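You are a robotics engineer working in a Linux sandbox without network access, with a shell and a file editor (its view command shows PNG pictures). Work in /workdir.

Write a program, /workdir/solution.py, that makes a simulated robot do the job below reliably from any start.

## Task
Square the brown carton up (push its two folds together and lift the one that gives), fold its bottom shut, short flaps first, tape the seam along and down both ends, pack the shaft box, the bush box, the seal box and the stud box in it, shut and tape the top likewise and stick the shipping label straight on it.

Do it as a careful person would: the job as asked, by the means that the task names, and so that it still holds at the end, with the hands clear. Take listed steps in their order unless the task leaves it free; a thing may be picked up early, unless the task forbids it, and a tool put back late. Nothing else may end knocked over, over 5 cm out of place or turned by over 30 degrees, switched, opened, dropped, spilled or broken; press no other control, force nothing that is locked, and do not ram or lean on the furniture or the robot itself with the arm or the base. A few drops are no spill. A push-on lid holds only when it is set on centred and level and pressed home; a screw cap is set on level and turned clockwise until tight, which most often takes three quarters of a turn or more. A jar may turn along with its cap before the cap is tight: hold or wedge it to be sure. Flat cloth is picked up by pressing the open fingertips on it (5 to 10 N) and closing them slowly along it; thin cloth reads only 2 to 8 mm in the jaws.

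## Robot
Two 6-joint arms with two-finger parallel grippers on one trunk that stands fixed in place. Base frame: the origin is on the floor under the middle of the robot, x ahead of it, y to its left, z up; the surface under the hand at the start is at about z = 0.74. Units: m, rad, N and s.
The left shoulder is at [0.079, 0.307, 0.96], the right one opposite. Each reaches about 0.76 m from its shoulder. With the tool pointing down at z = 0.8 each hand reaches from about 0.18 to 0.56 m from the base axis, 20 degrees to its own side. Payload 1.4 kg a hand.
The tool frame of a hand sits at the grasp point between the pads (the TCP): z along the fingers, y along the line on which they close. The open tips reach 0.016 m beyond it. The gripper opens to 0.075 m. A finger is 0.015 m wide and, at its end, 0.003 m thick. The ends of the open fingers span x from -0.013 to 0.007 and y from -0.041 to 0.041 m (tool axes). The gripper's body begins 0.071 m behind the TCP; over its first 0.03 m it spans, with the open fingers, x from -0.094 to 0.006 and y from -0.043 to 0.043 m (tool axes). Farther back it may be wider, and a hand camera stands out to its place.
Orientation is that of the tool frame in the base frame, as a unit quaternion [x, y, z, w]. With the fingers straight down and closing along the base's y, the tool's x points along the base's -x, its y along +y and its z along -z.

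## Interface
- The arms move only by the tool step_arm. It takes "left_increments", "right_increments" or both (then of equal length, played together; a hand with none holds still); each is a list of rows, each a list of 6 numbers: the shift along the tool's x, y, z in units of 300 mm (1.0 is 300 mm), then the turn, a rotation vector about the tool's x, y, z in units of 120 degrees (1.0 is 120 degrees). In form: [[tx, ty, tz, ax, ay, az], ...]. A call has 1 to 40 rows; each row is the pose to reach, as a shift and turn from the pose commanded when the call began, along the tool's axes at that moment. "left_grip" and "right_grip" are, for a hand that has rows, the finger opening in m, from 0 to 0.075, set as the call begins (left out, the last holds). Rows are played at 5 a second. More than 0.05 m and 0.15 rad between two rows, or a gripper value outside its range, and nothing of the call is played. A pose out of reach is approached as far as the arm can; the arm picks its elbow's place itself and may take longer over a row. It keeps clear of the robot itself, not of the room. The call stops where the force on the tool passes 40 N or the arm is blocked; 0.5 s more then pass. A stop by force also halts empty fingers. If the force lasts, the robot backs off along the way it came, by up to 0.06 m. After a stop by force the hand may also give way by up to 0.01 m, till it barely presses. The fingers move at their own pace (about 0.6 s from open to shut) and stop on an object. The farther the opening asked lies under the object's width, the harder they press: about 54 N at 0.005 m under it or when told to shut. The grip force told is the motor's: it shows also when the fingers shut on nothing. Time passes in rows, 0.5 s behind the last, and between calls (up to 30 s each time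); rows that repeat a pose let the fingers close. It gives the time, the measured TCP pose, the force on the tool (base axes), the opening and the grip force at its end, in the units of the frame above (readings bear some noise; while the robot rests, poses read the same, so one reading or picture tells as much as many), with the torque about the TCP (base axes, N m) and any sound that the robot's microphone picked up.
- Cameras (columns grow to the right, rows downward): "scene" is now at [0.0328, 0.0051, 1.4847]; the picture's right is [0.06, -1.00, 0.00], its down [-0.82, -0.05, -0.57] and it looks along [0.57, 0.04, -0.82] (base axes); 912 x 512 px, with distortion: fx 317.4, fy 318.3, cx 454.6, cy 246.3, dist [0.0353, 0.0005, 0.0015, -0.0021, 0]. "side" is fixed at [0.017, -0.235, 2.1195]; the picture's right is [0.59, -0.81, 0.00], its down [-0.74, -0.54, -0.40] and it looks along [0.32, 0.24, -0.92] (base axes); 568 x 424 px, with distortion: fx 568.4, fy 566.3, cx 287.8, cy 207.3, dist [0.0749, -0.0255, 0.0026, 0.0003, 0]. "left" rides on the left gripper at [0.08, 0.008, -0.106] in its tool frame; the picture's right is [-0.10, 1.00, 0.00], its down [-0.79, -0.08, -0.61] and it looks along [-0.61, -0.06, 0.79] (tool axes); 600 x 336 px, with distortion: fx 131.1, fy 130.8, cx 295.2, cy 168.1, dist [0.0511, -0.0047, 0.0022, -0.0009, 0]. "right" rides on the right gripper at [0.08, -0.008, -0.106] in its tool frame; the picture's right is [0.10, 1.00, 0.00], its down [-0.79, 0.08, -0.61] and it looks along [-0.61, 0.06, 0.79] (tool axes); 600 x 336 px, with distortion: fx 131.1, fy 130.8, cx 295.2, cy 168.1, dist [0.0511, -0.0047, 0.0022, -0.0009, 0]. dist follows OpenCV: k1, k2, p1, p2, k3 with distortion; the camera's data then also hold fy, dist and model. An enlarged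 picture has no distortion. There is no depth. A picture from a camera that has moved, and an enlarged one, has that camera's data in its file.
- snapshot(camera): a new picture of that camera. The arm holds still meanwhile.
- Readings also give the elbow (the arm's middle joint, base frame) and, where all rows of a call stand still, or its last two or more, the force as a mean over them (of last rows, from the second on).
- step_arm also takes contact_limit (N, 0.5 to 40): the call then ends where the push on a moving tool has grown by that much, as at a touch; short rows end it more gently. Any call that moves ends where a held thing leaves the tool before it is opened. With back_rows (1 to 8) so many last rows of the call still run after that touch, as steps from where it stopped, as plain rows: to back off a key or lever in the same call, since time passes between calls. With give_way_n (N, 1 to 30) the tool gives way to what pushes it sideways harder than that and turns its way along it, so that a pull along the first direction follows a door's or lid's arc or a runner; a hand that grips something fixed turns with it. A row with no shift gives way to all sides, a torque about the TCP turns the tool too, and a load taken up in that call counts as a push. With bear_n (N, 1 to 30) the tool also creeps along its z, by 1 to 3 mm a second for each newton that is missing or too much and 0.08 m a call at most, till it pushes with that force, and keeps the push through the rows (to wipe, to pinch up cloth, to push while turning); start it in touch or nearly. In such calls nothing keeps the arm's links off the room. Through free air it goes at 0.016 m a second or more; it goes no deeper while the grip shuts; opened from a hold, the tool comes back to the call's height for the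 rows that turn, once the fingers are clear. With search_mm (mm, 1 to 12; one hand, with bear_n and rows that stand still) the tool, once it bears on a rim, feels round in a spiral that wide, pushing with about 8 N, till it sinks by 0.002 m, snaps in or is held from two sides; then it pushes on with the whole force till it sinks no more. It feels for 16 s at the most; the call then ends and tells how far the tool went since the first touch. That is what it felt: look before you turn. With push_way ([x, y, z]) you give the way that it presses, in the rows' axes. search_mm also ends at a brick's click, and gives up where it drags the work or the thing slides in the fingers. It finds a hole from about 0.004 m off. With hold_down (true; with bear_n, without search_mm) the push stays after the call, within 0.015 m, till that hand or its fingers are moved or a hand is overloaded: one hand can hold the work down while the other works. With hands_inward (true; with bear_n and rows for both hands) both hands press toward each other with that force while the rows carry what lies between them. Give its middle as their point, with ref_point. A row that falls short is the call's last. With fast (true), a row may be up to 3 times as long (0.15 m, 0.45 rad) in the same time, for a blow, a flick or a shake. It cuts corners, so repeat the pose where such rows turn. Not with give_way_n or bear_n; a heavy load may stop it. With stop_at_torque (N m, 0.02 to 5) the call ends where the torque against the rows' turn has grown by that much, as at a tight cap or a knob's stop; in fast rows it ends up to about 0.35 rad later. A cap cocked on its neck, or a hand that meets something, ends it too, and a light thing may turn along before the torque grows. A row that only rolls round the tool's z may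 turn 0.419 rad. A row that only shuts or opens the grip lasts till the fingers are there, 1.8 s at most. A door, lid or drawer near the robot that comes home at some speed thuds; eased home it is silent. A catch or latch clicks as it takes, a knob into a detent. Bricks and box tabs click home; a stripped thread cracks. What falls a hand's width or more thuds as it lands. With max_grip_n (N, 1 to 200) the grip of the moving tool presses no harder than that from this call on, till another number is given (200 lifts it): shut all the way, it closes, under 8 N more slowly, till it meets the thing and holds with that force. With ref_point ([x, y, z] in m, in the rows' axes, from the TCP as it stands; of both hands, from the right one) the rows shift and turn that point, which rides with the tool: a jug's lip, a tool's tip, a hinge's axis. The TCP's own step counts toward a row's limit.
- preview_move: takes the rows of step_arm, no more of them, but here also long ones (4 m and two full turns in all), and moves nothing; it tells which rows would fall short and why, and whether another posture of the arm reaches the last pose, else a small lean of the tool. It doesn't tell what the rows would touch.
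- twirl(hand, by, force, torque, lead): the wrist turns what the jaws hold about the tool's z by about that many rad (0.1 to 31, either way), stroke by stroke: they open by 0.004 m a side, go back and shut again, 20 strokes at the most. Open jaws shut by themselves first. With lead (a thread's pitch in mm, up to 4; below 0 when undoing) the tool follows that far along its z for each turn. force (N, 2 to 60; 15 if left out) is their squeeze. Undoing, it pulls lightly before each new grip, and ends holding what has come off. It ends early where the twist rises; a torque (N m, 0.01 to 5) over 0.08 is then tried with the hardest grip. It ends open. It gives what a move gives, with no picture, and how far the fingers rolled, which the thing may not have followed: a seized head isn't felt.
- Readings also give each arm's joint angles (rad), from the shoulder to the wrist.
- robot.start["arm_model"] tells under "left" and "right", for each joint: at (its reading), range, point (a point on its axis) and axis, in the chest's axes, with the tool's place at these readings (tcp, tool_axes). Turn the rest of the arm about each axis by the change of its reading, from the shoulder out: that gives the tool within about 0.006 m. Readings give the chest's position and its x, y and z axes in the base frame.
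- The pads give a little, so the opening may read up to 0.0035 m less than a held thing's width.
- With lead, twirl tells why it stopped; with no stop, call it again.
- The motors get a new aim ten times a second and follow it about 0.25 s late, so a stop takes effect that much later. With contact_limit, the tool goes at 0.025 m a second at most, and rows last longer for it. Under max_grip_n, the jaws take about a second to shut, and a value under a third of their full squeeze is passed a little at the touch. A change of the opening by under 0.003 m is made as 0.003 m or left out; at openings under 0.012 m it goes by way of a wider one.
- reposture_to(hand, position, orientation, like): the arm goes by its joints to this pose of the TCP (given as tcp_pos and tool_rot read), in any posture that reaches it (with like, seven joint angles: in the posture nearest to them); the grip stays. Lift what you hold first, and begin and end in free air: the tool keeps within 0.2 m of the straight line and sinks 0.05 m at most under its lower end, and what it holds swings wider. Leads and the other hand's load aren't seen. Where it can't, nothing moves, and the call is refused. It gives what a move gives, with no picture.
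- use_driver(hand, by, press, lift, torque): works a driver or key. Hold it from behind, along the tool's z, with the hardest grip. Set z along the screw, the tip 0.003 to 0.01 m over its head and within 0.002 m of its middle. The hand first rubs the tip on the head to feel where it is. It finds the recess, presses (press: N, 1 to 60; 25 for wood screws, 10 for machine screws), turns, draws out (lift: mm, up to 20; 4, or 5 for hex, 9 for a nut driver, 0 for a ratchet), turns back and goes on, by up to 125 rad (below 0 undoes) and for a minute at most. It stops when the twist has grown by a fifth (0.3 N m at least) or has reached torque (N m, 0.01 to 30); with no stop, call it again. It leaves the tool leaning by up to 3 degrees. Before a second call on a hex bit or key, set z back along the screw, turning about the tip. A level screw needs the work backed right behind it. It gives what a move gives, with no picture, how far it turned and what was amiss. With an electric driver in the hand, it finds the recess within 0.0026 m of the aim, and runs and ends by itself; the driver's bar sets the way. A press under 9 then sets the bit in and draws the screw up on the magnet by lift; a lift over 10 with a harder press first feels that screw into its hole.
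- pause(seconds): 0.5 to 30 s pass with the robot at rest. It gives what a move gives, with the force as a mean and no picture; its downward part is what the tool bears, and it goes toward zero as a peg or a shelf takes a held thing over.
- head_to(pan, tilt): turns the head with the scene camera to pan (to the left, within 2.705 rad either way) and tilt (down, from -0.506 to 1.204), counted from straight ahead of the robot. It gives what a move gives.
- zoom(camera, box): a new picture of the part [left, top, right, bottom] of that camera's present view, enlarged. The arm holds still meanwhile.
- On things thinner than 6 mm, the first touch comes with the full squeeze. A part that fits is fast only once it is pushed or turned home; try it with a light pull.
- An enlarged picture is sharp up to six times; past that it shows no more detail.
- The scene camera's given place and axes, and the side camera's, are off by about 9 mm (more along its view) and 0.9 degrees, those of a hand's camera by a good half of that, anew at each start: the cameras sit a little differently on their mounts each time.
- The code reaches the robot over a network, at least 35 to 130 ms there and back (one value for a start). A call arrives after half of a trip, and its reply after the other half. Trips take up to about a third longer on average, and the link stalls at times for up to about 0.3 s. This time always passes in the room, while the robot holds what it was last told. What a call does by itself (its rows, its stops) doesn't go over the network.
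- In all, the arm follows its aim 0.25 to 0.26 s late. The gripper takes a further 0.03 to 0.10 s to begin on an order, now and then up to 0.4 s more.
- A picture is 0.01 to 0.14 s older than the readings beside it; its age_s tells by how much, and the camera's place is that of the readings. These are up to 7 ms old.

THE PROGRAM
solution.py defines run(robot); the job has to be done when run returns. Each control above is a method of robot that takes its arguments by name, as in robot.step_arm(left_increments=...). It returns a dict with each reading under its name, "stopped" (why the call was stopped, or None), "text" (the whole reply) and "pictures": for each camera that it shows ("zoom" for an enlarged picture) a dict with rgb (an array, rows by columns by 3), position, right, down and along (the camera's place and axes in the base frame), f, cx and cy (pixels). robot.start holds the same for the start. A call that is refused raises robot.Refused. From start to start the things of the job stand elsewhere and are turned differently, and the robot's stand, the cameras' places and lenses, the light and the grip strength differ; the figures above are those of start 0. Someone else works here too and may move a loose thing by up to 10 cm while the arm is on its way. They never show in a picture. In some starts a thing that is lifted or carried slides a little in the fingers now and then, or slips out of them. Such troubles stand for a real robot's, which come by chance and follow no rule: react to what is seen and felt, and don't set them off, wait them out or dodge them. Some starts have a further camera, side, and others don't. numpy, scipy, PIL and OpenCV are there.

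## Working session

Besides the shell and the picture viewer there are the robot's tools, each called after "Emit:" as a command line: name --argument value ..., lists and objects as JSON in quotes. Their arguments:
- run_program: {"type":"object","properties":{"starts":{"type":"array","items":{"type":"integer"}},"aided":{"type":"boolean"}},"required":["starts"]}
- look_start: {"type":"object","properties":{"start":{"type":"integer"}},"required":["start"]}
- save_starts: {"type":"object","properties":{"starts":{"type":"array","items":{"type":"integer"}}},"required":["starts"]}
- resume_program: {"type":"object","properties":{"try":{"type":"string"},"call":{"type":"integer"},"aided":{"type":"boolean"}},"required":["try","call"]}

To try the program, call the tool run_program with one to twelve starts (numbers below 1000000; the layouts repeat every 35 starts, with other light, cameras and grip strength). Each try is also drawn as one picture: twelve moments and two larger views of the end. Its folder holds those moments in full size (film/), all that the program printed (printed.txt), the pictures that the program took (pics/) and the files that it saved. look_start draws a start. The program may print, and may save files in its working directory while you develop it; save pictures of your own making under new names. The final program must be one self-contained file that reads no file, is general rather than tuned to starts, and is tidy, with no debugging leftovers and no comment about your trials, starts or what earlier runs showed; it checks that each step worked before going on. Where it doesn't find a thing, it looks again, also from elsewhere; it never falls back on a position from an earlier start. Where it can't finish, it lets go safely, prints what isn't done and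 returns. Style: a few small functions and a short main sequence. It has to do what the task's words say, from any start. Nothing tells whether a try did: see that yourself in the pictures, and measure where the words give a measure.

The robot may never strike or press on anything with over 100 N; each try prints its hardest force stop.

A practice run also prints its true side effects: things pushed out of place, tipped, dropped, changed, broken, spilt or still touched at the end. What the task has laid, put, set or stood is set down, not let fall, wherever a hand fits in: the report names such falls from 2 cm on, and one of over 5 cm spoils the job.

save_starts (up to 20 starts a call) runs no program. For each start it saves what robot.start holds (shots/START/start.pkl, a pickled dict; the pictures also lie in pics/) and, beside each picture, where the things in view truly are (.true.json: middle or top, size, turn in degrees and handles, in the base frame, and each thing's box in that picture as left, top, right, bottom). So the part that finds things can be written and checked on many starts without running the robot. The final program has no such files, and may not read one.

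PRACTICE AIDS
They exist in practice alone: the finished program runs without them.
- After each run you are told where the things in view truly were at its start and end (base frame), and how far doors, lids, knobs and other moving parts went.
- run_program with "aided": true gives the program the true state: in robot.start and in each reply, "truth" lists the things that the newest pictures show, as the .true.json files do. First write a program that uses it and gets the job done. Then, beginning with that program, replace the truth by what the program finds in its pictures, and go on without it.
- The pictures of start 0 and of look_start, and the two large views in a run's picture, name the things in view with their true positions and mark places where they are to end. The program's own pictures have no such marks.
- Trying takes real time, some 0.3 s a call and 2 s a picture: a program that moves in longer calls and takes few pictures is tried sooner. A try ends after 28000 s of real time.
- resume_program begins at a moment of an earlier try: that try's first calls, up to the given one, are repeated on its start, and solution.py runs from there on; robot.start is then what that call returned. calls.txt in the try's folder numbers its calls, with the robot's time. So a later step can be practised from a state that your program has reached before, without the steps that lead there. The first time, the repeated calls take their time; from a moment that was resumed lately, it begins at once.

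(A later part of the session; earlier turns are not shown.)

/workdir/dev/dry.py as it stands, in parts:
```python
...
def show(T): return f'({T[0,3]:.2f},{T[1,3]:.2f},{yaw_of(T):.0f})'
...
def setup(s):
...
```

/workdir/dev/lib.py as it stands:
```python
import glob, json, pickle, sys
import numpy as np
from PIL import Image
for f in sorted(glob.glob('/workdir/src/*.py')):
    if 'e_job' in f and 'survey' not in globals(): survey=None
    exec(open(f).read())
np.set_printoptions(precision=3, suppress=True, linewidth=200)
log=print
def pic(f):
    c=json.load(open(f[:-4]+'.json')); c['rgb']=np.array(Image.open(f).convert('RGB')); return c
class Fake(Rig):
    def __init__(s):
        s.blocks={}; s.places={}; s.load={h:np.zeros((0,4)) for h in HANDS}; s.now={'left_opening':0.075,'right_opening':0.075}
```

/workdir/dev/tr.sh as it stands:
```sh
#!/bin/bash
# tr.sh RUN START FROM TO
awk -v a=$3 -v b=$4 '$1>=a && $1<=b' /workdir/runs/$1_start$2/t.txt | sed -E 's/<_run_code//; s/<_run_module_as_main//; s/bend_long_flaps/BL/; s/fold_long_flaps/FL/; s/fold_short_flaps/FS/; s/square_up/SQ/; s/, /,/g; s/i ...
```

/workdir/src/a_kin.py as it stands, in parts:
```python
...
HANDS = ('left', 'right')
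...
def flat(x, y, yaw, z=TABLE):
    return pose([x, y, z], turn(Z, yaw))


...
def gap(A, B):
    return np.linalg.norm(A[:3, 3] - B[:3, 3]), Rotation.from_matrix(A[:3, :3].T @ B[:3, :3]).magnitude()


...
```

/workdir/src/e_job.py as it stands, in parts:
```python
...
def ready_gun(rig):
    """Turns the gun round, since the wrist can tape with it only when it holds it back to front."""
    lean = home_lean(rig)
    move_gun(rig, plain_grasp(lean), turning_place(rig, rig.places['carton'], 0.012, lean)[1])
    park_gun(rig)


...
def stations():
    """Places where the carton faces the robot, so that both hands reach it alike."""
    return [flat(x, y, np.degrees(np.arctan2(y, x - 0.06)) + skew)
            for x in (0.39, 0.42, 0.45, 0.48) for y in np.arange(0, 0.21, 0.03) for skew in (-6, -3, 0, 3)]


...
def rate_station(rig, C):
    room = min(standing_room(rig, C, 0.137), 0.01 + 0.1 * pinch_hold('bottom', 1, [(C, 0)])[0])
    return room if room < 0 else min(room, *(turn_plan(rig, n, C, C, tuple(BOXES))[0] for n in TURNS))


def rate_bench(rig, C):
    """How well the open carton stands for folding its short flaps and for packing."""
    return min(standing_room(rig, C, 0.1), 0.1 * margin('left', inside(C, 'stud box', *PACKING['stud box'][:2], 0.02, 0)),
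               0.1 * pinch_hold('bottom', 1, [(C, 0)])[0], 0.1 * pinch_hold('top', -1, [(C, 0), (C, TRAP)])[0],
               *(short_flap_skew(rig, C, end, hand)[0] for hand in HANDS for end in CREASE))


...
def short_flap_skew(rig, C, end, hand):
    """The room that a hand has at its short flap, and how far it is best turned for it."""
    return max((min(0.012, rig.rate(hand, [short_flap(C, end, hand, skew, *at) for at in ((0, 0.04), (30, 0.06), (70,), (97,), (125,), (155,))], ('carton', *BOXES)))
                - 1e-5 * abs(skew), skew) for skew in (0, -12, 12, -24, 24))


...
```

```bash
cd /workdir; python3 dev/tapes.py 083 2>&1 | cut -c1-330; grep -h "taped shares\|is_taped" runs/083_start*/o.txt | sed 's/np.float64//g' | cut -c1-70 | paste - - | cut -c1-110
```

```text
083_start63 <1.1> 
    |2 [0.72]
083_start67 <0.9> 
    |11 [0.64] |6 0/-78 3/-80 3/-47r 3/-21 5/-136r |3 [0.56] |0 -10/-94r 1/-102r [0.68] 4/-98r 1/-61r 1/-32r <1.> [0.71] 1/5r [0.7] -1/37r [0.0] 0/63r 2/73 3/75 [0.75] 3/105r |4 -5/-18r^3 1/-21r^3 <1.> 0/-42r -1/-44 -3/-72 11/-48^3 -21/-91S^3 -17/-87^3 15/-42^3 |-1 <-0.7> <-0.8> 
    |16 [0.59] |6 -6/-80r -2/-80 -4/-46rrS -3/-19r |-2 [0.53] |-8 -15/-98r -4/-108 [0.64] 1/-99r -2/-62r -3/-35r <-0.5> [0.67] 0/12r [0.42] -4/36r [0.63] 0/76r 1/85r 3/87 [0.76] 1/113r |-1 -11/-17r -2/-22 <-0.4> -2/-43r -2/-45 -3/-67rS -5/-72 6/-44S |-14
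083_start71 <1.> 
    |-1 [0.82] |5 -3/-68 -2/-69 2/-36r 0/-9r |-1 [0.83] |-3 -14/-89 0/-106r [0.81] 4/-96r 0/-59r -2/-22r <1.1> [0.85] -5/19r [0.87] -5/52r [0.21] -9/82r -9/89 -5/90 [0.79] -6/103r |-11 -12/-14r -11/-16 <1.> -13/-39r -15/-46r -13/-70 12/-46S |-10 <0.3> <-1.> 
    |-10 [0.86] |3 -1/-75r -1/-74 -2/-43rrS 1/-16r |-1 [0.8] |-10 -21/-91 -1/-107r [0.83] 2/-96r -3/-55r -2/-24r <-0.8> [0.8] -5/21rr [0.82] -8/52r [0.06] -9/84r -10/90 -5/90 [0.79] -4/110r |-11 -17/-15 -8/-19r <-1.5> -6/-41r -6/-44r -8/-69rS 10/-49S |0
083_start72 <1.5> 
    |8 [0.78] |11 -2/-54 3/-57 2/-35r 3/-8r 4/-126r |3 [0.78] |-3 -8/-88r 2/-98 [0.76] 6/-94 8/-59r 7/-28r <1.2> [0.76] 6/-1rr [0.76] 4/25r [0.35] 1/52r 1/64r 0/73 [0.57] 3/99r 3/100 |-12 -3/-21r -4/-21 <1.> -2/-45r -2/-45S 1/-71r 0/-71 17/-41S |3 <-0.8> <-1.3> <-1.> 
    |4 [0.54] |5 16/-63rr 17/-66 13/-36 14/-11 15/-69S |18 [0.57] |15 12/-85 16/-93 [0.65] 28/-91 19/-45 20/-20 <2.2> [0.29] -6/25 [0.42] -12/14 [0.44] -10/60^-4 -10/66^-4 <89.5>
083_start73 <1.> 
    |2 [0.54] |8 0/-75 -1/-75 -1/-36r 0/-11r 2/-135r |2 [0.56] |0 -12/-95 -3/-108r [0.63] 5/-101 3/-61r 3/-30r <1.5> [0.66] 2/15r [0.63] -1/51r [0.02] 1/84r -1/90 6/89 [0.61] -2/106r -3/107 |0 -10/-14r -3/-17 <2.> -9/-39r -7/-43r -9/-67 17/-44S |-6 <-0.8> <-0.7> 
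    |-12 [0.69] |-2 -5/-72r -6/-71 -7/-37rrS -8/-13r |-9 [0.7] |-8 -23/-92 -2/-113r [0.76] -1/-94r -6/-59r -2/-26r <-1.2> [0.75] -2/22rr [0.45] -1/55r [0.53] 6/87r 3/92 7/90 [0.76] 1/108r -3/111 |-10 -15/-16r -4/-19 <-1.2> 0/-43r -4/-45 -6/-68rS 14/-45S |-5
083_start78 <1.4> 
    |6 [0.66] |9 -1/-56 2/-58 2/-34r 3/-5r 7/-131r |4 [0.66] |-1 -13/-91 4/-104r [0.74] 6/-100r 4/-59r 4/-26r <2.> [0.74] -2/14r [0.79] -2/45r [0.21] -5/70r -7/79 -8/80r [0.69] -5/105r |-17 -10/-16 -8/-17 <0.8> -7/-33 -7/-33r -6/-35 -5/-34rS -22/-50 |-12 <-0.8> <-0.> 
    |13 [0.76] |16 5/-57^-6 -3/-57 -5/-37 -3/-9r |0 0/-127rS -4/-127r [0.79] -10/-98r -23/-85 -2/-104 [0.81] 3/-91 0/-54 -4/-22r <-0.4> [0.81] -3/16r [0.79] -7/46r [0.0] -7/76r -4/84rr -6/83rr [0.76] -5/111r -15/165r |-10 -10/156r |-5 -14/-19 -5/-24 <-1.2> -4/-42 -3/-43r -6/-76 11/-47r |3 -12/162rS -8/161S
083_start86 <1.2> 
    |3 [0.58] |6 6/-73 6/-74 6/-43r 4/-15r |9 [0.6] |1 -7/-99r 4/-107r [0.71] 10/-97r 7/-61r 3/-24r <1.7> [0.68] 1/24rr [0.5] 1/54r [0.56] 0/87r -1/93 3/94 [0.74] -2/108r |-4 -10/-14r -4/-17 <1.4> -3/-38r -4/-42r -3/-67 17/-47S |-3 <-1.7> <-0.5> 
    |-2 [0.66] |-2 -4/-73r -2/-74 -1/-38rrS -2/-12r |-2 [0.71] |-6 -16/-92 -2/-108r [0.75] 1/-93r -1/-57r 0/-24r <-0.1> [0.71] -2/24rr [0.34] -1/55r [0.37] 3/87r 3/93 5/94 [0.79] 0/111r -3/111 |-7 -12/-16r -3/-21 <0.2> 0/-37r -4/-43r -4/-68rS 12/-47S |-10
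083_start90 <1.3> 
    |18 [0.54] |12 2/-73 3/-74 3/-40r 2/-10r 7/-134r |6 [0.48] |-3 -10/-92r 2/-107r [0.67] 5/-105 5/-59r 7/-30r <1.1> [0.5] 6/9r [0.56] 2/39r [0.16] 3/68r 4/81 7/81 [0.56] 6/102r 5/146r |3 1/-16r 4/-16 <1.4> -2/-39r -2/-45r -3/-69 16/-43S |-5 <-0.8> <-0.7> 
    |-2 [0.72] |0 -7/-74r -4/-75 -5/-42rrS -3/-13r -4/-130r |-4 [0.72] |-6 -20/-91 -3/-105r [0.79] 2/-97r 3/-60r 3/-24r <-0.6> [0.7] 2/14r [0.73] 4/50r [0.56] 0/77r 1/90r 1/90 [0.76] 6/112r |-4 -10/-18r -4/-25r <-1.4> -1/-45r -1/-45 -4/-73rS 12/-46S |-3
taped shares ((0.997506234413965), (0.997506234413965))	is_taped True {'far': 90.5, 'left': 95.8, 'near': 90.3
taped shares ((0.997506234413965), (0.997506234413965))	is_taped True {'near': 90.2, 'left': 89.9, 'far': 90.1
taped shares ((0.997506234413965), (0.997506234413965))	is_taped True {'far': 90.3, 'near': 90.4, 'left': 98.3
taped shares ((0.997506234413965), (0.997506234413965))	is_taped True {'near': 90.2, 'far': 90.2, 'left': 90.0
taped shares ((0.997506234413965), (0.997506234413965))	is_taped True {'far': 89.4, 'near': 90.7, 'left': 99.9
taped shares ((0.997506234413965), (0.997506234413965))	is_taped True {'left': 94.0, 'far': 90.3, 'near': 90.3
taped shares ((0.997506234413965), (0.997506234413965))	is_taped True {'left': 90.0, 'far': 90.2, 'near': 90.2
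taped shares ((0.997506234413965), (0.997506234413965))	is_taped True {'left': 93.2, 'near': 90.3, 'far': 90.4
taped shares ((0.997506234413965), (0.997506234413965))	is_taped True {'left': 90.0, 'far': 90.2, 'near': 90.2
taped shares ((0.997506234413965), (0.997506234413965))	is_taped True {'far': 90.4, 'near': 90.4, 'left': 97.5
taped shares ((0.997506234413965), (0.997506234413965))	is_taped True {'left': 90.0, 'far': 90.3, 'near': 90.2
taped shares ((0.997506234413965), (0.997506234413965))	is_taped True {'far': 89.8, 'left': 99.4, 'near': 90.5
taped shares ((0.997506234413965), (0.997506234413965))	is_taped True {'near': 90.2, 'left': 90.0, 'far': 90.2
```

```bash
cd /workdir; for s in 80 87 93; do echo "--- $s"; awk '/^== 3 /,0' runs/083_start$s/o.txt | grep -v "   match" | cut -c1-210 | head -48; done
```

```text
--- 80
== 3 squaring the carton: call 96 t 145 cpu 25 real 628
tube (0.422 0.134 10) 2.0 off [-0.7 -0.   0.   0.8] -1.3
tube (0.422 0.134 10) 2.0 off [-0.3 -0.5  0.   0.8] -1.0
shaft box (0.731 0.395 176) 0 off [-5.4 -2.8  0.   2.5]
bush box (0.737 0.312 103) 0 off [-5.1 -1.4  0.   1.5]
seal box (0.561 0.390 114) 0 off [-4.5 -2.3  0.   1.5]
stud box (0.502 0.529 -61) 0 off [-3.1 -4.6  0.   2.5]
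left in the way []
tube (0.422 0.134 10) 2.0 off [-0.3  0.1  0.   0.8] -1.0
hover 0.002990097423302694 0.0001999999999999797 0.7374674022465348
  STOP 110 stopped in row 11 (left hand): the force on the tool passed its limit at 40 N (the readings are from []
tube (0.419 0.150 10) 2.0 off [-0.9 -1.9  0.   0.6] -0.7
tube (0.419 0.150 10) 2.0 off [-1.  -2.5  0.   0.6] -0.8
shaft box (0.731 0.395 176) 0 off [-5.4 -2.8  0.   2.5]
bush box (0.737 0.312 103) 0 off [-5.1 -1.4  0.   1.5]
seal box (0.561 0.390 114) 0 off [-4.5 -2.3  0.   1.5]
stud box (0.502 0.529 -61) 0 off [-3.1 -4.6  0.   2.5]
left in the way []
tube (0.425 0.132 10) 2.0 off [ 0.2 -0.9  0.   0.3] -1.0
shaft box (0.731 0.395 176) 0 off [-5.4 -2.8  0.   2.5]
bush box (0.737 0.312 103) 0 off [-5.1 -1.4  0.   1.5]
seal box (0.561 0.390 114) 0 off [-4.5 -2.3  0.   1.5]
stud box (0.502 0.529 -61) 0 off [-3.1 -4.6  0.   2.5]
left in the way []
tube (0.425 0.132 10) 2.0 off [ 0.1 -1.1  0.   0.5] -1.5
hover 0.0033294372515227915 -0.00019999999999997624 0.737899459340031
crack 8.8 -6.9
crack 12.1 -0.8
tube (0.421 0.152 10) 2.0 off [-0.7 -1.9  0.   0.4] -0.5
tube (0.421 0.152 10) 2.0 off [-0.2 -1.7  0.   0.4] -1.0
shaft box (0.731 0.395 176) 0 off [-5.4 -2.8  0.   2.5]
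bush box (0.737 0.312 103) 0 off [-5.1 -1.4  0.   1.5]
seal box (0.561 0.390 114) 0 off [-4.5 -2.3  0.   1. ]
stud box (0.502 0.529 -61) 0 off [-3.1 -4.6  0.   2.5]
left in the way []
tube (0.422 0.133 11) 2.0 off [ 0.4 -1.   0.   0.3] -1.3
shaft box (0.731 0.395 176) 0 off [-5.4 -2.8  0.   2.5]
bush box (0.737 0.312 103) 0 off [-5.1 -1.4  0.   1.5]
seal box (0.561 0.390 114) 0 off [-4.5 -2.3  0.   1.5]
stud box (0.502 0.529 -61) 0 off [-3.1 -4.6  0.   2.5]
left in the way []
tube (0.422 0.133 11) 2.0 off [ 0.3 -1.5  0.   0.4] -1.5
hover 0.003450757595082508 9.999999999999072e-05 0.737630893335762
crack 9.6 -8.1
crack 15.6 -2.8
tube (0.418 0.154 12) 2.0 off [-0.8 -1.9  0.   0.4] -0.6
tube (0.418 0.154 12) 2.0 off [-0.8 -1.3  0.   0.4] -0.6
shaft box (0.731 0.395 176) 0 off [-5.4 -2.8  0.   2.5]
--- 87
== 3 squaring the carton: call 195 t 262 cpu 39 real 1032
tube (0.402 0.161 10) 2.0 off [-1.4 -1.8  0.   0.3] 0.6
tube (0.402 0.161 10) 2.0 off [-1.1 -1.5  0.   0.4] -0.2
shaft box (0.651 0.368 110) 0 off [-0.8 -1.5  0.   2.5]
bush box (0.548 0.373 -62) 0 off [-1.4 -1.4  0.   1.5]
seal box (0.415 0.591 -2) 0 off [-1.9 -2.9  0.   0.5]
stud box (0.499 0.493 119) 0 off [-1.3 -2.7  0.   1.5]
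left in the way []
tube (0.402 0.161 10) 2.0 off [-1.5 -2.   0.   0.3] 0.6
hover 0.00229009742330266 -0.0008000000000000212 0.7390425122278389
crack 10.1 -7.3
crack 27.5 -10.9
crack 40.9 -23.4
crack 62.0 -52.9
lift 75 87.1 [-0.005  0.009  0.008] [-0.001 -0.     0.001] 0.307
lift 105 111.1 [-0.006  0.004  0.001] [-0.003  0.001  0.   ] 0.246
lift 120 124.5 [-0.006  0.005  0.002] [-0.003  0.001  0.   ] 0.209
lift 130 134.9 [-0.004  0.003  0.002] [-0.003  0.001  0.   ] 0.186
tube (0.398 0.168 9) 93.7 off [-2.2 -1.7  0.   0.1] -0.3
== 4 turning it bottom up: call 222 t 334 cpu 41 real 1285
tube (0.398 0.168 9) 93.7 off [-2.1 -1.8  0.   0.2] -0.3
turn 1 -0.008218702466976202 {'right': -90, 'left': -45}
 gives {'left': np.float64(0.0011147838372158234), 'right': np.float64(0.001548350018066553)}
 turning (array([ 0.003, -0.004,  0.114]), 92, 'axis', array([-1.   ,  0.003,  0.   ]), [array([ 0.003,  0.122, -0.007]), array([ 0.002, -0.123, -0.005])])
 turning (array([ 0.007, -0.002,  0.191]), 91, 'axis', array([-0.66 , -0.026,  0.751]), [array([ 0.002,  0.123, -0.006]), array([ 0.002, -0.121, -0.005])])
 turning (array([ 0.006, -0.004,  0.162]), 88, 'axis', array([-0.126, -0.051,  0.991]), [array([-0.005,  0.122, -0.005]), array([ 0.   , -0.122, -0.007])])
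 turning (array([ 0.005, -0.003,  0.14 ]), 88, 'axis', array([-0.051,  0.002,  0.999]), [array([-0.006,  0.122, -0.002]), array([ 0.   , -0.122,  0.003])])
has_turned True [0. 0. 1.] 88
== 5 folding the short bottom flaps: call 237 t 356 cpu 43 real 1374
carton bottom open (0.453 0.118 14) 0.876 88 off [2.4 0.2 0.  1.2] {'left': 0, 'far': 0, 'right': 0} [0, 2, 3, 1]
carton bottom open (0.456 0.094 6) 0.876 81 off [ 2.   0.8  0.  -0.8] {'left': 0, 'near': 1, 'far': 1, 'right': 0} [1, 1, 3, 1]
carton bottom open (0.452 0.090 6) 0.876 78 off [6.9 0.9 0.  0.7] {'left': 0, 'near': 1, 'far': 1, 'right': 0} [2, 1, 0, -1]
 bend -5 -2
 bend 9 4
 bend 23 1
 bend 37 -1
 bend 51 2
 bend 65 2
 bend 79 0
 bend 93 10
 bend 103 15
 bend 108 19
 bend 109 19
 bend 109 19
 bend 110 20
carton bottom folded (0.467 0.136 64) 0.876 36 off [88.9 31.6  0.  38.4] {'left': -1, 'near': 1, 'far': 0, 'right': 1} [83, 80, 18, 3]
  WRONG STATE 309
  VISION BAD bottom folded 309
--- 93
== 3 squaring the carton: call 120 t 173 cpu 28 real 714
tube (0.419 0.159 13) 2.0 off [-0.  -1.4  0.   0.1] 0.7
tube (0.419 0.159 13) 2.0 off [-0. -2.  0.  0.] 0.8
shaft box (0.738 0.358 59) 0 off [ 0.8  0.5  0.  -1. ]
bush box (0.527 0.435 54) 0 off [ 0.4 -0.5  0.  -2.5]
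seal box (0.376 0.600 -1) 0 off [-1.  -1.1  0.   1. ]
stud box (0.497 0.543 106) 0 off [ 0.7 -0.4  0.   0.5]
left in the way []
tube (0.419 0.159 13) 2.0 off [-0.1 -1.8  0.  -0. ] 0.8
hover 0.0038900974233027057 1.734723475976807e-18 0.740572062812391
crack 9.4 -7.8
crack 27.5 -11.0
crack 40.1 -22.3
crack 60.3 -49.7
lift 75 87.5 [-0.006  0.013  0.012] [-0.001  0.     0.002] 0.305
lift 105 111.4 [-0.006  0.008  0.004] [0.    0.002 0.004] 0.243
lift 120 124.8 [-0.008  0.008  0.005] [-0.     0.001  0.004] 0.206
lift 130 135.0 [-0.005  0.006  0.007] [-0.     0.001  0.004] 0.184
tube (0.412 0.167 11) 93.6 off [-2.3  0.1  0.  -0. ] -0.9
== 4 turning it bottom up: call 147 t 246 cpu 30 real 997
tube (0.412 0.167 11) 93.6 off [-2.3 -0.5  0.  -0.1] -0.8
turn 1 -0.005260089290417925 {'right': -90, 'left': -60}
 gives {'left': np.float64(0.002914201799556441), 'right': np.float64(0.0021224292040729125)}
 turning (array([ 0.004, -0.   ,  0.114]), 92, 'axis', array([-1.   , -0.001,  0.   ]), [array([ 0.004,  0.124, -0.005]), array([ 0.005, -0.124, -0.004])])
 turning (array([0.008, 0.001, 0.185]), 88, 'axis', array([-0.696, -0.001,  0.718]), [array([ 0.001,  0.124, -0.005]), array([ 0.005, -0.122, -0.006])])
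 turning (array([0.003, 0.001, 0.153]), 87, 'axis', array([-0.06 ,  0.006,  0.998]), [array([-0.005,  0.124, -0.005]), array([-0.001, -0.122, -0.013])])
 turning (array([0.003, 0.001, 0.136]), 87, 'axis', array([0., 0., 1.]), [array([-0.003,  0.124,  0.004]), array([-0.001, -0.122, -0.001])])
has_turned True [0. 0. 1.] 87
== 5 folding the short bottom flaps: call 162 t 268 cpu 32 real 1092
carton bottom open (0.452 0.152 17) 0.876 87 off [3.1 0.1 0.  1.1] {'far': 0, 'left': 0, 'right': 0} [0, 2, 3, 2]
RETRY 197 the carton is not to be seen as it should be None
carton bottom open (0.459 0.109 7) 0.876 69 off [ 6.5 23.1  0.   1.1] {'far': 1, 'left': 0, 'near': 1, 'right': 0} [1, 2, 0, 1]
  WRONG STATE 202
  VISION BAD bottom open 202
RETRY 234 the carton is not to be seen as it should be None
, step)
         ~~~~~~~^^^^^^^^^^^
  File "solution.py", line 2518, in attempt
    return step(rig)
  File "solution.py", line 2484, in <lambda>
    ('folding the short bottom flaps', lambda rig: fold_short_flaps(rig, 'bottom')),
                                                   ~~~~~~~~~~~~~~~~^^^^^^^^^^^^^^^
  File "solution.py", line 1855, in fold_short_flaps
    find_carton(rig)
    ~~~~~~~~~~~^^^^^
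  File "solution.py", line 1223, in f
    r = real(rig, *a); guarded(report)(rig, r, *a); return r
  File "solution.py", line 1085, in find_carton
```

```bash
cd /workdir; awk '/^== 3 /,0' runs/083_start80/o.txt | grep -v "   match\|box (\|left in the way" | cut -c1-170 | sed -n 20,75p; dev/tr.sh 083 80 104 128 230 | grep -v travel
```

```text
crack 15.6 -2.8
tube (0.418 0.154 12) 2.0 off [-0.8 -1.9  0.   0.4] -0.6
tube (0.418 0.154 12) 2.0 off [-0.8 -1.3  0.   0.4] -0.6
tube (0.424 0.132 10) 2.0 off [-0.4 -1.3  0.   0.3] -1.2
tube (0.424 0.132 10) 2.0 off [-0.8 -1.6  0.   0.3] -0.9
hover 0.003290097423302661 -9.999999999998725e-05 0.7378200379555264
crack 10.8 -8.0
crack 25.8 -8.1
crack 38.0 -17.7
crack 57.4 -42.7
lift 75 85.6 [-0.005  0.012  0.016] [-0.001 -0.001 -0.001] 0.308
lift 105 110.0 [-0.006  0.01   0.012] [-0.001 -0.001  0.002] 0.246
lift 120 123.6 [-0.008  0.012  0.014] [-0.001 -0.002  0.002] 0.209
lift 130 133.9 [-0.006  0.011  0.014] [-0.001 -0.002  0.002] 0.186
tube (0.418 0.132 10) 92.8 off [-2.5 -1.4  0.  -0.1] 0.5
== 4 turning it bottom up: call 233 t 382 cpu 39 real 1438
tube (0.418 0.132 10) 92.8 off [-2.2 -1.4  0.  -0.2] 0.6
turn 1 0.00947932270717533 {'right': -90, 'left': -60}
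 gives {'left': np.float64(-0.0026356254369147582), 'right': np.float64(-0.0013164548834450423)}
 turning (array([0.004, 0.003, 0.113]), 92, 'axis', array([-1.   , -0.015, -0.01 ]), [array([ 0.003,  0.118, -0.008]), array([ 0.004, -0.12 , -0.005])])
 turning (array([0.009, 0.005, 0.194]), 86, 'axis', array([-0.658, -0.061,  0.751]), [array([-0.   ,  0.118, -0.003]), array([ 0.005, -0.118, -0.01 ])])
 turning (array([0.011, 0.006, 0.169]), 84, 'axis', array([-0.038,  0.016,  0.999]), [array([-0.002,  0.118, -0.002]), array([-0.002, -0.119, -0.012])])
 turning (array([0.011, 0.006, 0.14 ]), 84, 'axis', array([-0.03 ,  0.004,  1.   ]), [array([-0.003,  0.118, -0.001]), array([-0.002, -0.118, -0.012])])
has_turned True [0. 0. 1.] 85
== 5 folding the short bottom flaps: call 248 t 405 cpu 41 real 1524
carton bottom open (0.490 0.067 13) 0.876 85 off [-0.4  3.1  0.   1.3] {'far': 0, 'right': 0, 'left': 0} [1, 1, 3, 2]
carton bottom open (0.450 0.038 -1) 0.876 83 off [ 1.1  1.3  0.  -0.3] {'far': 1, 'right': 0, 'near': 0, 'left': 0} [1, 3, 3, 1]
 bend -5 -1
 bend 9 4
 bend 23 5
 bend 37 4
 bend 51 -1
 bend 65 5
 bend 79 10
 bend 89 11
 bend 97 14
 bend 104 15
 bend 108 16
 bend 112 17
 bend 115 19
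 bend 116 20
 bend 116 19
 bend 117 20
 bend 118 20
 bend 118 20
 bend 118 19
carton bottom folded (0.417 -0.186 -5) 0.876 65 off [ 82.4 -44.    0.    1. ] {'right': -1} [88, 89, 49, 94]
  WRONG STATE 303
  VISION BAD bottom folded 303
== 6 folding the long bottom flaps: call 303 t 505 cpu 49 real 1899
carton bottom folded (0.417 -0.186 -5) 0.876 65 off [ 82.  -45.    0.    1.1] {'right': -1} [2, 88, 48, 94]
  WRONG STATE 307
  VISION BAD bottom folded 307
RETRY 339 the carton is not to be seen as it should be None
RETRY 357 the carton is not to be seen as it should be None
n
106 157 track<meet_folds<crack_open C[438,50,748]/10/90 bw=178 L[-1,222,13]F[0,0,0]o0 R[3,-223,17]F[0,0,-1]o6
107 159 meet_folds<crack_open<SQ C[438,50,748]/10/90 bw=178 L[-2,226,-3]F[0,-1,-7]o0 R[2,-223,4]F[0,0,-3]o6
108 160 track<meet_folds<crack_open C[438,50,748]/10/90 bw=178 R[4,-222,6]F[0,0,-1]o6
109 161 track<meet_folds<crack_open C[438,50,748]/10/90 bw=178 R[5,-218,6]F[0,3,-2]o6
110 164 meet_folds<crack_open<SQ C[435,64,749]/10/90 bw=178 L[-1,206,2]F[0,-8,-5]o0 R[0,-199,11]F[0,8,-1]o6   stopped in row 11 (left hand): the force on the tool passed its limit
111 165 shift<SQ<attempt C[435,65,748]/10/90 bw=178 L[-2,223,47]F[0,2,3]o0 R[2,-244,43]F[0,-2,0]o6
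124 182 track<slide<drag C[435,65,748]/10/90 bw=178 L[-1,124,23]F[0,0,-1]o0 R[2,-112,26]F[0,0,-1]o0
125 182 track<slide<drag C[435,64,749]/10/90 bw=178 L[-1,125,23]F[0,0,-1]o0 R[1,-115,21]F[0,0,-1]o0
126 184 slide<drag<place_flat C[435,64,749]/10/90 bw=178 L[-1,125,12]F[0,0,-7]o0 R[-1,-113,19]F[2,0,-10]o0
127 185 track<slide<drag C[437,54,748]/10/90 bw=178 L[-2,123,9]F[0,-1,-4]o0 R[2,-117,21]F[1,-1,-7]o0
128 186 track<slide<drag C[437,53,748]/10/90 bw=178 L[-1,124,7]F[0,-2,-5]o0 R[0,-117,22]F[1,-2,-8]o0
```

```bash
cd /workdir; dev/tr.sh 083 93 162 200 200 | grep -v "travel"; echo; dev/tr.sh 083 87 237 309 200 | grep -v "travel"
```

```text
167 286 track<take_flap<swing_to C[452,152,876]/17/0 bw=93 L[85,50,274]F[0,0,0]o70
168 287 track<take_flap<swing_to C[452,152,876]/17/0 bw=93 L[86,48,246]F[0,0,0]o70
169 288 grip<take_flap<swing_to C[454,153,876]/16/0 bbf=4 bw=93 L[82,47,245]F[0,0,1]o3
170 289 track<swing_to<on_bench C[453,145,879]/15/2 bbf=3 bw=96 L[80,42,249]F[0,0,0]o3
171 290 track<swing_to<on_bench C[453,135,879]/13/2 bbf=2 bw=99 L[79,38,250]F[0,-1,0]o3
172 291 track<swing_to<on_bench C[453,126,879]/11/2 bbf=3 bw=103 L[78,32,249]F[1,-1,-1]o3
173 292 track<swing_to<on_bench C[455,117,879]/9/2 bbf=3 bw=107 L[76,27,250]F[0,-1,-1]o3
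174 293 track<swing_to<on_bench C[457,109,879]/7/2 bbf=3 bw=110 L[74,22,250]F[0,-1,-1]o3
175 294 track<swing_to<on_bench C[457,108,879]/7/2 bbf=3 bw=111 L[75,21,250]F[0,-1,-1]o3
176 295 grip<leave_flap<swing_to C[459,109,876]/7/0 bw=111 L[69,20,248]F[0,0,-1]o50
177 296 shift<leave_flap<swing_to C[459,109,876]/7/0 bw=111 L[69,21,271]F[0,0,-1]o50
178 297 track<leave_flap<swing_to C[459,109,876]/7/0 bw=111 L[66,22,302]F[0,0,0]o50

242 373 track<take_flap<swing_to C[453,118,876]/14/0 bw=92 L[82,49,272]F[0,0,0]o70
243 374 track<take_flap<swing_to C[453,118,876]/14/0 bw=92 L[85,50,246]F[0,0,1]o70
244 375 grip<take_flap<swing_to C[453,118,877]/13/1 bw=92 L[83,50,246]F[0,0,1]o3
245 376 track<swing_to<on_bench C[453,115,879]/12/1 bw=92 L[82,48,249]F[0,-1,0]o3
246 377 track<swing_to<on_bench C[454,110,879]/11/2 bw=95 L[81,42,249]F[0,0,1]o3
247 378 track<swing_to<on_bench C[452,104,879]/9/2 bw=96 L[82,41,249]F[0,0,0]o3
248 378 track<swing_to<on_bench C[450,99,879]/7/1 bw=97 L[80,40,249]F[0,0,0]o3
249 379 track<swing_to<on_bench C[452,93,879]/6/2 bw=99 L[80,37,250]F[0,0,0]o3
250 380 track<swing_to<on_bench C[452,94,879]/6/2 bw=99 L[80,37,250]F[-1,0,0]o3
251 382 grip<leave_flap<swing_to C[456,94,876]/6/0 bw=99 L[73,37,248]F[0,0,0]o50
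252 382 shift<leave_flap<swing_to C[456,94,876]/6/0 bw=99 L[71,38,270]F[0,-1,-1]o50
253 384 track<leave_flap<swing_to C[456,94,876]/6/0 bw=99 L[71,37,303]F[0,0,0]o50
256 386 track<take_flap<swing_to C[456,94,876]/6/0 bw=99 L[85,46,271]F[0,0,1]o70
257 387 track<take_flap<swing_to C[456,94,876]/6/0 bw=99 L[86,44,251]F[0,1,1]o70
258 388 grip<take_flap<swing_to C[458,96,877]/3/0 bw=98 L[81,47,254]F[0,0,0]o3
259 389 track<swing_to<on_bench C[458,96,876]/4/0 bw=98 L[81,45,254]F[0,0,0]o3
260 390 track<swing_to<on_bench C[457,95,877]/5/0 bw=99 L[81,43,254]F[0,-1,0]o3
261 391 track<swing_to<on_bench C[457,93,876]/5/0 bbf=2 bw=101 L[80,41,254]F[0,0,-1]o3
262 391 track<swing_to<on_bench C[456,93,876]/6/0 bbf=3 bw=101 L[79,39,254]F[0,-1,-1]o3
263 392 track<swing_to<on_bench C[453,90,876]/6/0 bbf=3 bw=102 L[79,38,254]F[0,0,-1]o3
264 393 track<swing_to<on_bench C[453,89,877]/6/0 bbf=2 bw=102 L[78,38,254]F[0,0,-2]o3
265 394 grip<leave_flap<swing_to C[452,90,876]/6/0 bw=102 L[77,39,248]F[0,0,-1]o50
266 395 shift<leave_flap<swing_to C[452,90,876]/6/0 bw=102 L[76,38,267]F[0,0,0]o50
267 396 track<leave_flap<swing_to C[452,90,876]/6/0 bw=102 L[76,38,306]F[0,0,0]o50
271 406 track<bend_short_flaps<FS C[452,90,876]/6/0 bw=102 L[7,145,250]F[0,-1,0]o0 R[6,-144,246]F[0,0,0]o0
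273 406 track<bend<bend_short_flaps C[452,90,876]/6/0 bw=102 L[5,127,251]F[0,0,0]o0 R[9,-129,254]F[1,0,0]o0
274 407 track<bend<bend_short_flaps C[453,89,876]/10/0 bw=102 lbf=4 rbf=5 L[15,119,248]F[0,-1,0]o0 R[4,-118,252]F[0,1,0]o0
275 408 track<bend<bend_short_flaps C[455,90,876]/31/0 bw=125 lbf=5 rbf=5 L[46,87,251]F[-1,-1,-1]o0 R[-38,-90,248]F[1,1,-1]o0
277 409 track<bend<bend_short_flaps C[456,91,876]/43/0 bw=138 lbf=4 rbf=4 L[49,67,238]F[-1,-2,-1]o0 R[-46,-68,238]F[1,1,0]o0
278 410 track<bend<bend_short_flaps C[459,89,876]/49/0 bw=146 lbf=3 rbf=3 L[46,52,233]F[-1,-2,-2]o0 R[-47,-51,231]F[2,1,-2]o0
279 411 track<bend<bend_short_flaps C[464,90,876]/51/0 bw=152 lbf=3 L[41,48,215]F[-1,-2,-3]o0 R[-43,-41,218]F[2,1,-2]o0
281 412 track<bend<bend_short_flaps C[462,88,876]/56/0 bw=160 L[43,39,196]F[-1,-1,-2]o0 R[-37,-33,201]F[1,1,-2]o0
282 413 track<bend<bend_short_flaps C[463,86,876]/59/0 bw=167 L[41,40,193]F[-1,-3,-6]o0 R[-36,-31,194]F[1,1,-4]o0
283 414 track<bend<bend_short_flaps C[470,84,876]/60/0 btf=-2 bw=174 ftf=-2 L[39,43,187]F[0,-4,-12]o0 R[-35,-32,189]F[1,2,-8]o0
285 415 track<bend<bend_short_flaps C[470,84,876]/60/1 btf=-5 bw=176 ftf=-3 L[39,45,186]F[1,-6,-19]o0 R[-33,-31,188]F[1,3,-12]o0
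286 416 track<bend<bend_short_flaps C[470,84,876]/60/1 btf=-7 bw=178 ftf=-4 L[39,45,185]F[1,-6,-19]o0 R[-31,-31,187]F[1,3,-16]o0
287 417 track<bend<bend_short_flaps C[470,84,876]/60/1 btf=-7 bw=178 ftf=-4 L[40,45,185]F[1,-6,-20]o0 R[-32,-32,185]F[1,3,-16]o0
289 418 track<bend<bend_short_flaps C[470,84,876]/60/1 btf=-7 bw=178 ftf=-4 L[40,45,185]F[1,-6,-20]o0 R[-32,-32,185]F[0,3,-16]o0
290 448 bend_short_flaps<FS<attempt C[470,84,876]/60/1 btf=-7 bw=178 ftf=-4 L[41,45,185]F[1,-6,-20]o0 R[-32,-32,184]F[0,3,-16]o0
291 452 leave<bend_short_flaps C[467,136,876]/64/0 bw=144 L[71,65,272]F[0,0,0]o0 R[-161,-88,267]F[-1,0,2]o0
```

```bash
cd /workdir; dev/tr.sh 083 80 248 300 200 | grep -v "travel" | cut -c1-150 | head -34; for d in runs/08[13]_start*; do echo "$d $(awk '/^== 4 /,/^== 6 /' $d/o.txt | grep -E '^(carton|tube)' | awk '{print ($1=="tube"? $5 : $8)}' | tr '\n' ' ')"; done | paste - - -
```

```text
252 421 track<take_flap<swing_to C[490,67,876]/13/0 bw=95 L[82,52,277]F[0,0,0]o70
253 422 track<take_flap<swing_to C[490,67,876]/13/0 bw=95 L[84,51,253]F[0,0,0]o70
254 423 grip<take_flap<swing_to C[490,67,877]/12/0 bbf=6 bw=95 L[82,52,252]F[0,0,0]o3
255 424 track<swing_to<on_bench C[485,63,877]/10/1 bbf=6 bw=95 L[80,50,253]F[0,0,-1]o3
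256 425 track<swing_to<on_bench C[477,56,878]/7/1 bbf=6 bw=95 L[79,50,255]F[0,-1,-1]o3
257 426 track<swing_to<on_bench C[469,50,878]/4/1 bbf=6 bw=96 L[79,50,254]F[0,-1,-2]o3
258 426 track<swing_to<on_bench C[460,45,876]/1/0 bbf=6 bw=96 L[81,49,252]F[0,-1,-2]o3
259 427 track<swing_to<on_bench C[452,38,877]/-1/0 bbf=6 bw=97 L[79,48,252]F[0,-1,-2]o3
260 428 track<swing_to<on_bench C[453,38,877]/-1/0 bbf=7 bw=97 L[80,49,252]F[0,-1,-2]o3
261 430 grip<leave_flap<swing_to C[450,38,876]/-1/0 bw=97 L[80,49,248]F[0,0,-1]o50
262 431 shift<leave_flap<swing_to C[450,38,876]/-1/0 bw=97 L[79,49,270]F[0,0,0]o50
263 432 track<leave_flap<swing_to C[450,38,876]/-1/0 bw=97 L[78,49,309]F[1,-1,-1]o50
264 433 track<leave_flap<swing_to C[450,38,876]/-1/0 bw=97 L[80,49,296]F[0,0,0]o50
268 442 track<bend_short_flaps<FS C[450,38,876]/-1/0 bw=97 L[5,144,248]F[-1,1,1]o0 R[0,-144,247]F[0,0,0]o0
270 443 track<bend<bend_short_flaps C[450,38,876]/-1/0 bw=97 L[1,131,252]F[-1,1,0]o0 R[-1,-127,250]F[0,0,1]o0
271 444 track<bend<bend_short_flaps C[452,41,876]/-1/0 bw=97 lbf=5 rbf=4 L[1,118,246]F[-1,0,1]o0 R[0,-119,255]F[0,2,-1]o0
272 445 track<bend<bend_short_flaps C[468,42,876]/12/0 bw=113 fbf=-3 lbf=12 rbf=7 L[10,102,253]F[-1,-3,-1]o0 R[-41,-98,242]F[1,2,0]o0
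274 446 track<bend<bend_short_flaps C[489,27,876]/22/0 bbf=-3 bw=134 fbf=-8 lbf=14 rbf=6 L[1,98,253]F[-1,-4,-5]o0 R[-61,-55,242]F[1,3,-1]o0
275 448 track<bend<bend_short_flaps C[475,19,876]/27/0 bbf=-6 bw=147 fbf=-12 lbf=10 rbf=9 L[18,88,223]F[-1,-2,-3]o0 R[-44,-28,238]F[2,3,-4]o0
276 449 track<bend<bend_short_flaps C[475,23,876]/29/0 bbf=-7 bw=154 fbf=-12 lbf=10 rbf=9 L[20,80,209]F[-1,-1,-2]o0 R[-32,-21,237]F[3,3,-8]o0
278 450 track<bend<bend_short_flaps C[472,23,876]/30/0 bbf=-8 bw=160 fbf=-15 ftf=-2 lbf=9 rbf=10 L[20,74,199]F[-1,-2,-2]o0 R[-27,-21,225]F[3,3,-13]o0
279 451 track<bend<bend_short_flaps C[472,23,876]/30/0 bbf=-10 bw=162 fbf=-18 ftf=-4 lbf=12 rbf=11 L[21,69,191]F[-1,-2,-3]o0 R[-26,-24,210]F[3,4,-17]o
280 452 track<bend<bend_short_flaps C[472,23,876]/31/0 bbf=-11 bw=163 fbf=-20 ftf=-5 lbf=16 rbf=12 L[21,68,182]F[-1,-2,-5]o0 R[-24,-25,204]F[3,4,-18]o
282 453 track<bend<bend_short_flaps C[472,22,876]/30/0 bbf=-12 bw=164 fbf=-20 ftf=-5 lbf=19 rbf=13 L[22,71,175]F[-1,-2,-6]o0 R[-23,-25,200]F[3,4,-19]o
283 454 track<bend<bend_short_flaps C[471,20,876]/30/1 bbf=-12 bw=167 fbf=-20 ftf=-6 lbf=19 rbf=13 L[25,72,169]F[-1,-1,-7]o0 R[-22,-26,198]F[3,4,-20]o
284 454 track<bend<bend_short_flaps C[471,19,876]/31/1 bbf=-12 bw=169 fbf=-21 ftf=-9 lbf=19 rbf=12 L[25,75,165]F[-1,-1,-9]o0 R[-21,-27,197]F[3,4,-21]o
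286 455 track<bend<bend_short_flaps C[471,19,876]/31/1 bbf=-12 bw=169 fbf=-22 ftf=-10 lbf=20 rbf=12 L[24,76,165]F[-1,-2,-12]o0 R[-22,-28,196]F[3,3,-22
287 456 track<bend<bend_short_flaps C[472,20,876]/30/1 bbf=-12 bw=169 fbf=-22 ftf=-11 lbf=20 rbf=12 L[23,77,164]F[0,-2,-15]o0 R[-22,-28,195]F[3,3,-22]
288 457 track<bend<bend_short_flaps C[472,20,876]/31/2 bbf=-12 bw=170 fbf=-23 ftf=-12 lbf=20 rbf=11 L[25,77,163]F[0,-2,-15]o0 R[-23,-29,194]F[3,3,-22]
290 458 track<bend<bend_short_flaps C[472,20,876]/31/2 bbf=-12 bw=170 fbf=-23 ftf=-12 lbf=20 rbf=11 L[25,77,163]F[1,-2,-15]o0 R[-23,-29,194]F[3,3,-22]
291 459 track<bend<bend_short_flaps C[472,20,876]/31/2 bbf=-13 bw=170 fbf=-23 ftf=-12 lbf=20 rbf=11 L[26,77,163]F[1,-3,-15]o0 R[-23,-29,194]F[3,3,-22]
292 460 track<bend<bend_short_flaps C[472,20,876]/31/2 bbf=-13 bw=169 fbf=-23 ftf=-12 lbf=20 rbf=11 L[26,77,163]F[1,-3,-15]o0 R[-23,-29,194]F[3,3,-22]
294 461 track<bend<bend_short_flaps C[472,20,876]/31/2 bbf=-13 bw=169 fbf=-23 ftf=-12 lbf=20 rbf=13 L[26,77,163]F[1,-3,-15]o0 R[-21,-29,191]F[3,3,-21]
295 491 bend_short_flaps<FS<attempt C[472,20,876]/31/2 bbf=-13 bw=169 fbf=-23 ftf=-11 lbf=20 rbf=14 L[27,77,163]F[1,-3,-15]o0 R[-21,-30,191]F[3,3,-21]
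runs/081_start35 93.7 89 89 81 71 	runs/081_start39 93.7 91 90 	runs/081_start40 93.7 92 92 
runs/081_start41 90.0 88 88 	runs/081_start42 93.4 90 90 	runs/081_start44 93.7 84 88 
runs/081_start47 87.8 77 	runs/081_start48 93.7 93 91 	runs/081_start53 92.5 93 91 
runs/081_start56 93.7 93 92 	runs/081_start61 93.6 88 88 	runs/081_start69 
runs/083_start63 93.7 91 89 	runs/083_start67 93.1 88 87 88 	runs/083_start71 93.7 93.7 93.7 93 92 
runs/083_start72 93.7 90 89 	runs/083_start73 93.6 88 88 	runs/083_start78 93.7 93 92 
runs/083_start80 92.8 85 83 65 	runs/083_start84 	runs/083_start86 93.8 90 90 
runs/083_start87 93.7 88 81 78 36 	runs/083_start90 93.6 80.9 90 90 	runs/083_start93 93.6 87 69 
```

```bash
cd /workdir; cat > /tmp/t9.py <<'E'
import sys
exec(open('/workdir/dev/dry.py').read().split("if __name__")[0])
NOISE=0; out={}
for s in map(int,sys.argv[1:]):
    RNG=np.random.default_rng(s); rig=setup(s); ready_gun(rig)
    R=[(rate_station(rig,C),C) for C in stations()]
    out[s]=(rig.places,rig.blocks,rig.table,R)
    def sf(C): return [short_flap_skew(rig,C,'bottom',h) for h in HANDS]
    r,A=max(R,key=lambda p:min(p[0],0.01)-0.02*gap(p[1],flat(0.44,0,0))[0])
    r2,A2=max(sorted(R,key=lambda p:-p[0])[:25],key=lambda p:min(p[0],0.01,*(x[0] for x in sf(p[1])))-0.02*gap(p[1],flat(0.44,0,0))[0])
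    f=lambda C:' '.join(f'{1000*a:.0f}/{b}' for a,b in sf(C))
    print(s,show(A),round(1000*r),f(A),'bench',round(1000*rate_bench(rig,A)),'|',show(A2),round(1000*r2),f(A2),flush=True)
pickle.dump(out,open(f'/tmp/st{sys.argv[1]}.pk','wb'))
E
export OMP_NUM_THREADS=1 OPENBLAS_NUM_THREADS=1; python3 /tmp/t9.py $(seq 0 2 34) > /tmp/a1 & python3 /tmp/t9.py $(seq 1 2 33) > /tmp/a2; wait; sort -n /tmp/a1 /tmp/a2
```

```text
0 (0.42,0.12,15) 4 12/0 11/-24 bench 11 | (0.42,0.12,15) 4 12/0 11/-24
1 (0.45,0.00,0) 11 12/0 12/0 bench 12 | (0.45,0.00,0) 11 12/0 12/0
2 (0.45,0.00,0) 11 12/0 12/0 bench 12 | (0.45,0.00,0) 11 12/0 12/0
3 (0.45,0.00,0) 10 12/0 12/0 bench 12 | (0.45,0.00,0) 10 12/0 12/0
4 (0.45,0.00,0) 11 12/0 12/0 bench 12 | (0.45,0.00,0) 11 12/0 12/0
5 (0.48,0.06,8) 10 12/0 6/-24 bench 6 | (0.45,0.06,9) 9 12/0 12/-12
6 (0.48,0.03,4) 11 12/0 12/-12 bench 12 | (0.48,0.03,4) 11 12/0 12/-12
7 (0.45,0.00,0) 11 12/0 12/0 bench 12 | (0.45,0.00,0) 11 12/0 12/0
8 (0.45,0.09,13) 7 12/0 8/-24 bench 8 | (0.45,0.09,13) 7 12/0 8/-24
9 (0.45,0.00,0) 11 12/0 12/0 bench 12 | (0.45,0.00,0) 11 12/0 12/0
10 (0.48,0.06,8) 10 12/0 6/-24 bench 6 | (0.45,0.06,9) 9 12/0 12/-12
11 (0.45,0.00,0) 11 12/0 12/0 bench 12 | (0.45,0.00,0) 11 12/0 12/0
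12 (0.42,0.03,5) 8 12/0 12/0 bench 12 | (0.42,0.03,5) 8 12/0 12/0
13 (0.45,0.09,13) 7 12/0 8/-24 bench 8 | (0.45,0.09,13) 7 12/0 8/-24
14 (0.48,0.03,4) 10 12/0 12/-12 bench 12 | (0.48,0.03,4) 10 12/0 12/-12
15 (0.45,0.15,15) 2 12/12 -27/0 bench -27 | (0.39,0.12,17) -1 12/0 12/-12
16 (0.45,0.00,0) 10 12/0 12/0 bench 12 | (0.45,0.00,0) 10 12/0 12/0
17 (0.45,0.00,0) 11 12/0 12/0 bench 12 | (0.45,0.00,0) 11 12/0 12/0
18 (0.48,0.03,4) 11 12/0 12/-12 bench 12 | (0.48,0.03,4) 11 12/0 12/-12
19 (0.45,0.00,0) 11 12/0 12/0 bench 12 | (0.45,0.00,0) 11 12/0 12/0
20 (0.45,0.03,4) 10 12/0 12/-12 bench 12 | (0.45,0.03,4) 10 12/0 12/-12
21 (0.45,0.03,4) 10 12/0 12/-12 bench 12 | (0.45,0.03,4) 10 12/0 12/-12
22 (0.45,0.00,0) 11 12/0 12/0 bench 12 | (0.45,0.00,0) 11 12/0 12/0
23 (0.45,0.15,15) 2 12/12 -27/0 bench -27 | (0.39,0.03,8) -2 12/0 12/0
24 (0.48,0.03,4) 11 12/0 12/-12 bench 12 | (0.48,0.03,4) 11 12/0 12/-12
25 (0.45,0.00,0) 11 12/0 12/0 bench 12 | (0.45,0.00,0) 11 12/0 12/0
26 (0.48,0.06,8) 10 12/0 6/-24 bench 6 | (0.45,0.06,9) 9 12/0 12/-12
27 (0.45,0.09,13) 7 12/0 8/-24 bench 8 | (0.45,0.09,13) 7 12/0 8/-24
28 (0.45,0.09,13) 7 12/0 8/-24 bench 8 | (0.45,0.09,13) 7 12/0 8/-24
29 (0.45,0.00,0) 11 12/0 12/0 bench 12 | (0.45,0.00,0) 11 12/0 12/0
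30 (0.48,0.06,8) 10 12/0 6/-24 bench 6 | (0.45,0.06,9) 9 12/0 12/-12
31 (0.45,0.00,0) 11 12/0 12/0 bench 12 | (0.45,0.00,0) 11 12/0 12/0
32 (0.45,0.09,13) 7 12/0 8/-24 bench 8 | (0.45,0.09,13) 7 12/0 8/-24
33 (0.45,0.00,0) 11 12/0 12/0 bench 12 | (0.45,0.00,0) 11 12/0 12/0
34 (0.39,0.12,17) 4 12/0 12/-12 bench 12 | (0.39,0.12,17) 4 12/0 12/-12
```

```bash
cd /workdir; for d in runs/083_start*; do awk '/^== 4 /,/^== 6 /' $d/o.txt | grep -B1 -E '^carton bottom open' | grep -v '^--' | paste - - | sed -E 's/ +/ /g; s/\[ /[/g' | awk -v d=$d '{printf "%s est yaw %s skew %s | ", substr(d,15), $4, $5; for(i=1;i<=NF;i++) if($i=="carton") print $(i-4),$(i-3), "true", $(i+5), $(i+7)}'; done; awk '/^== 5 /,0' runs/083_start93/o.txt | grep match | head -12 | cut -c1-150
```

```text
63 est yaw 11.212 skew 0.996 | 1.0 bottom true 10) 91
67 est yaw 15.286 skew -2.673 | 1.0 bottom true 14) 88
67 est yaw 7.899 skew -3.023 | 1.0 bottom true 7) 87
71 est yaw -2.987 skew 3.141 | 1.0 bottom true -4) 93
72 est yaw -0.803 skew -0.889 | 1.0 bottom true -2) 90
73 est yaw 1.627 skew -1.936 | 1.0 bottom true 0) 88
78 est yaw 10.228 skew 1.368 | 1.0 bottom true 8) 93
80 est yaw 14.394 skew -4.33 | 1.0 bottom true 13) 85
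80 est yaw -1.393 skew -6.08 | 0.99 bottom true -1) 83
86 est yaw 0.188 skew -0.398 | 1.0 bottom true -1) 90
87 est yaw 15.459 skew -2.234 | 1.0 bottom true 14) 88
87 est yaw 5.057 skew -7.024 | 0.99 bottom true 6) 81
87 est yaw 6.756 skew -10.65 | 0.99 bottom true 6) 78
90 est yaw 3.163 skew -0.015 | 1.0 bottom true 2) 90
93 est yaw 17.563 skew -2.932 | 1.0 bottom true 17) 87
93 est yaw -73.806 skew -1.942 | 0.31 bottom true 7) 69
   match [ 0.455  0.152 17.563 -2.932  0.334  2.09   3.221  1.514] 0.75 1.0 bottom open @163
   match [ 0.466  0.133  8.236 -4.318  0.807  0.821  0.801  0.462] 0.52 0.98 bottom open @179
   match [ 0.465  0.131  7.214 -4.637  0.567  0.467  0.748  0.971] 0.51 1.0 bottom open @181
   match [  0.113   0.612 -24.      0.      0.      0.      0.      0.   ] 0.0 0.0 bottom open @183
   match [  0.571   0.169 -80.176  -1.493  -0.139   0.88    1.393   0.762] 0.29 0.81 bottom open @184
   match [ 0.779  0.051 88.6    5.87  -1.561  0.196 -0.741  2.018] 0.27 0.88 bottom open @185
   match [  0.26    0.092 -88.273   2.969  -1.762  -0.019   1.595  -1.712] 0.24 0.73 bottom open @188
   match [   0.459    0.134 -100.477   -0.705   -0.089    0.035   -0.955   -0.601] 0.29 0.56 bottom open @189
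   match [   0.526    0.114 -108.185    0.146    0.588   -1.535   -0.773    0.901] 0.19 0.5 bottom open @190
   match [  0.301   0.737 -44.      0.      0.      0.      0.      0.   ] 0.0 0.0 bottom open @193
   match [  0.096   0.63  -36.      0.      0.      0.      0.      0.   ] 0.0 0.0 bottom open @194
   match [ 1.213 -0.    95.369 -0.073  0.457  0.237 -0.077  0.113] 0.07 0.19 bottom open @195
```

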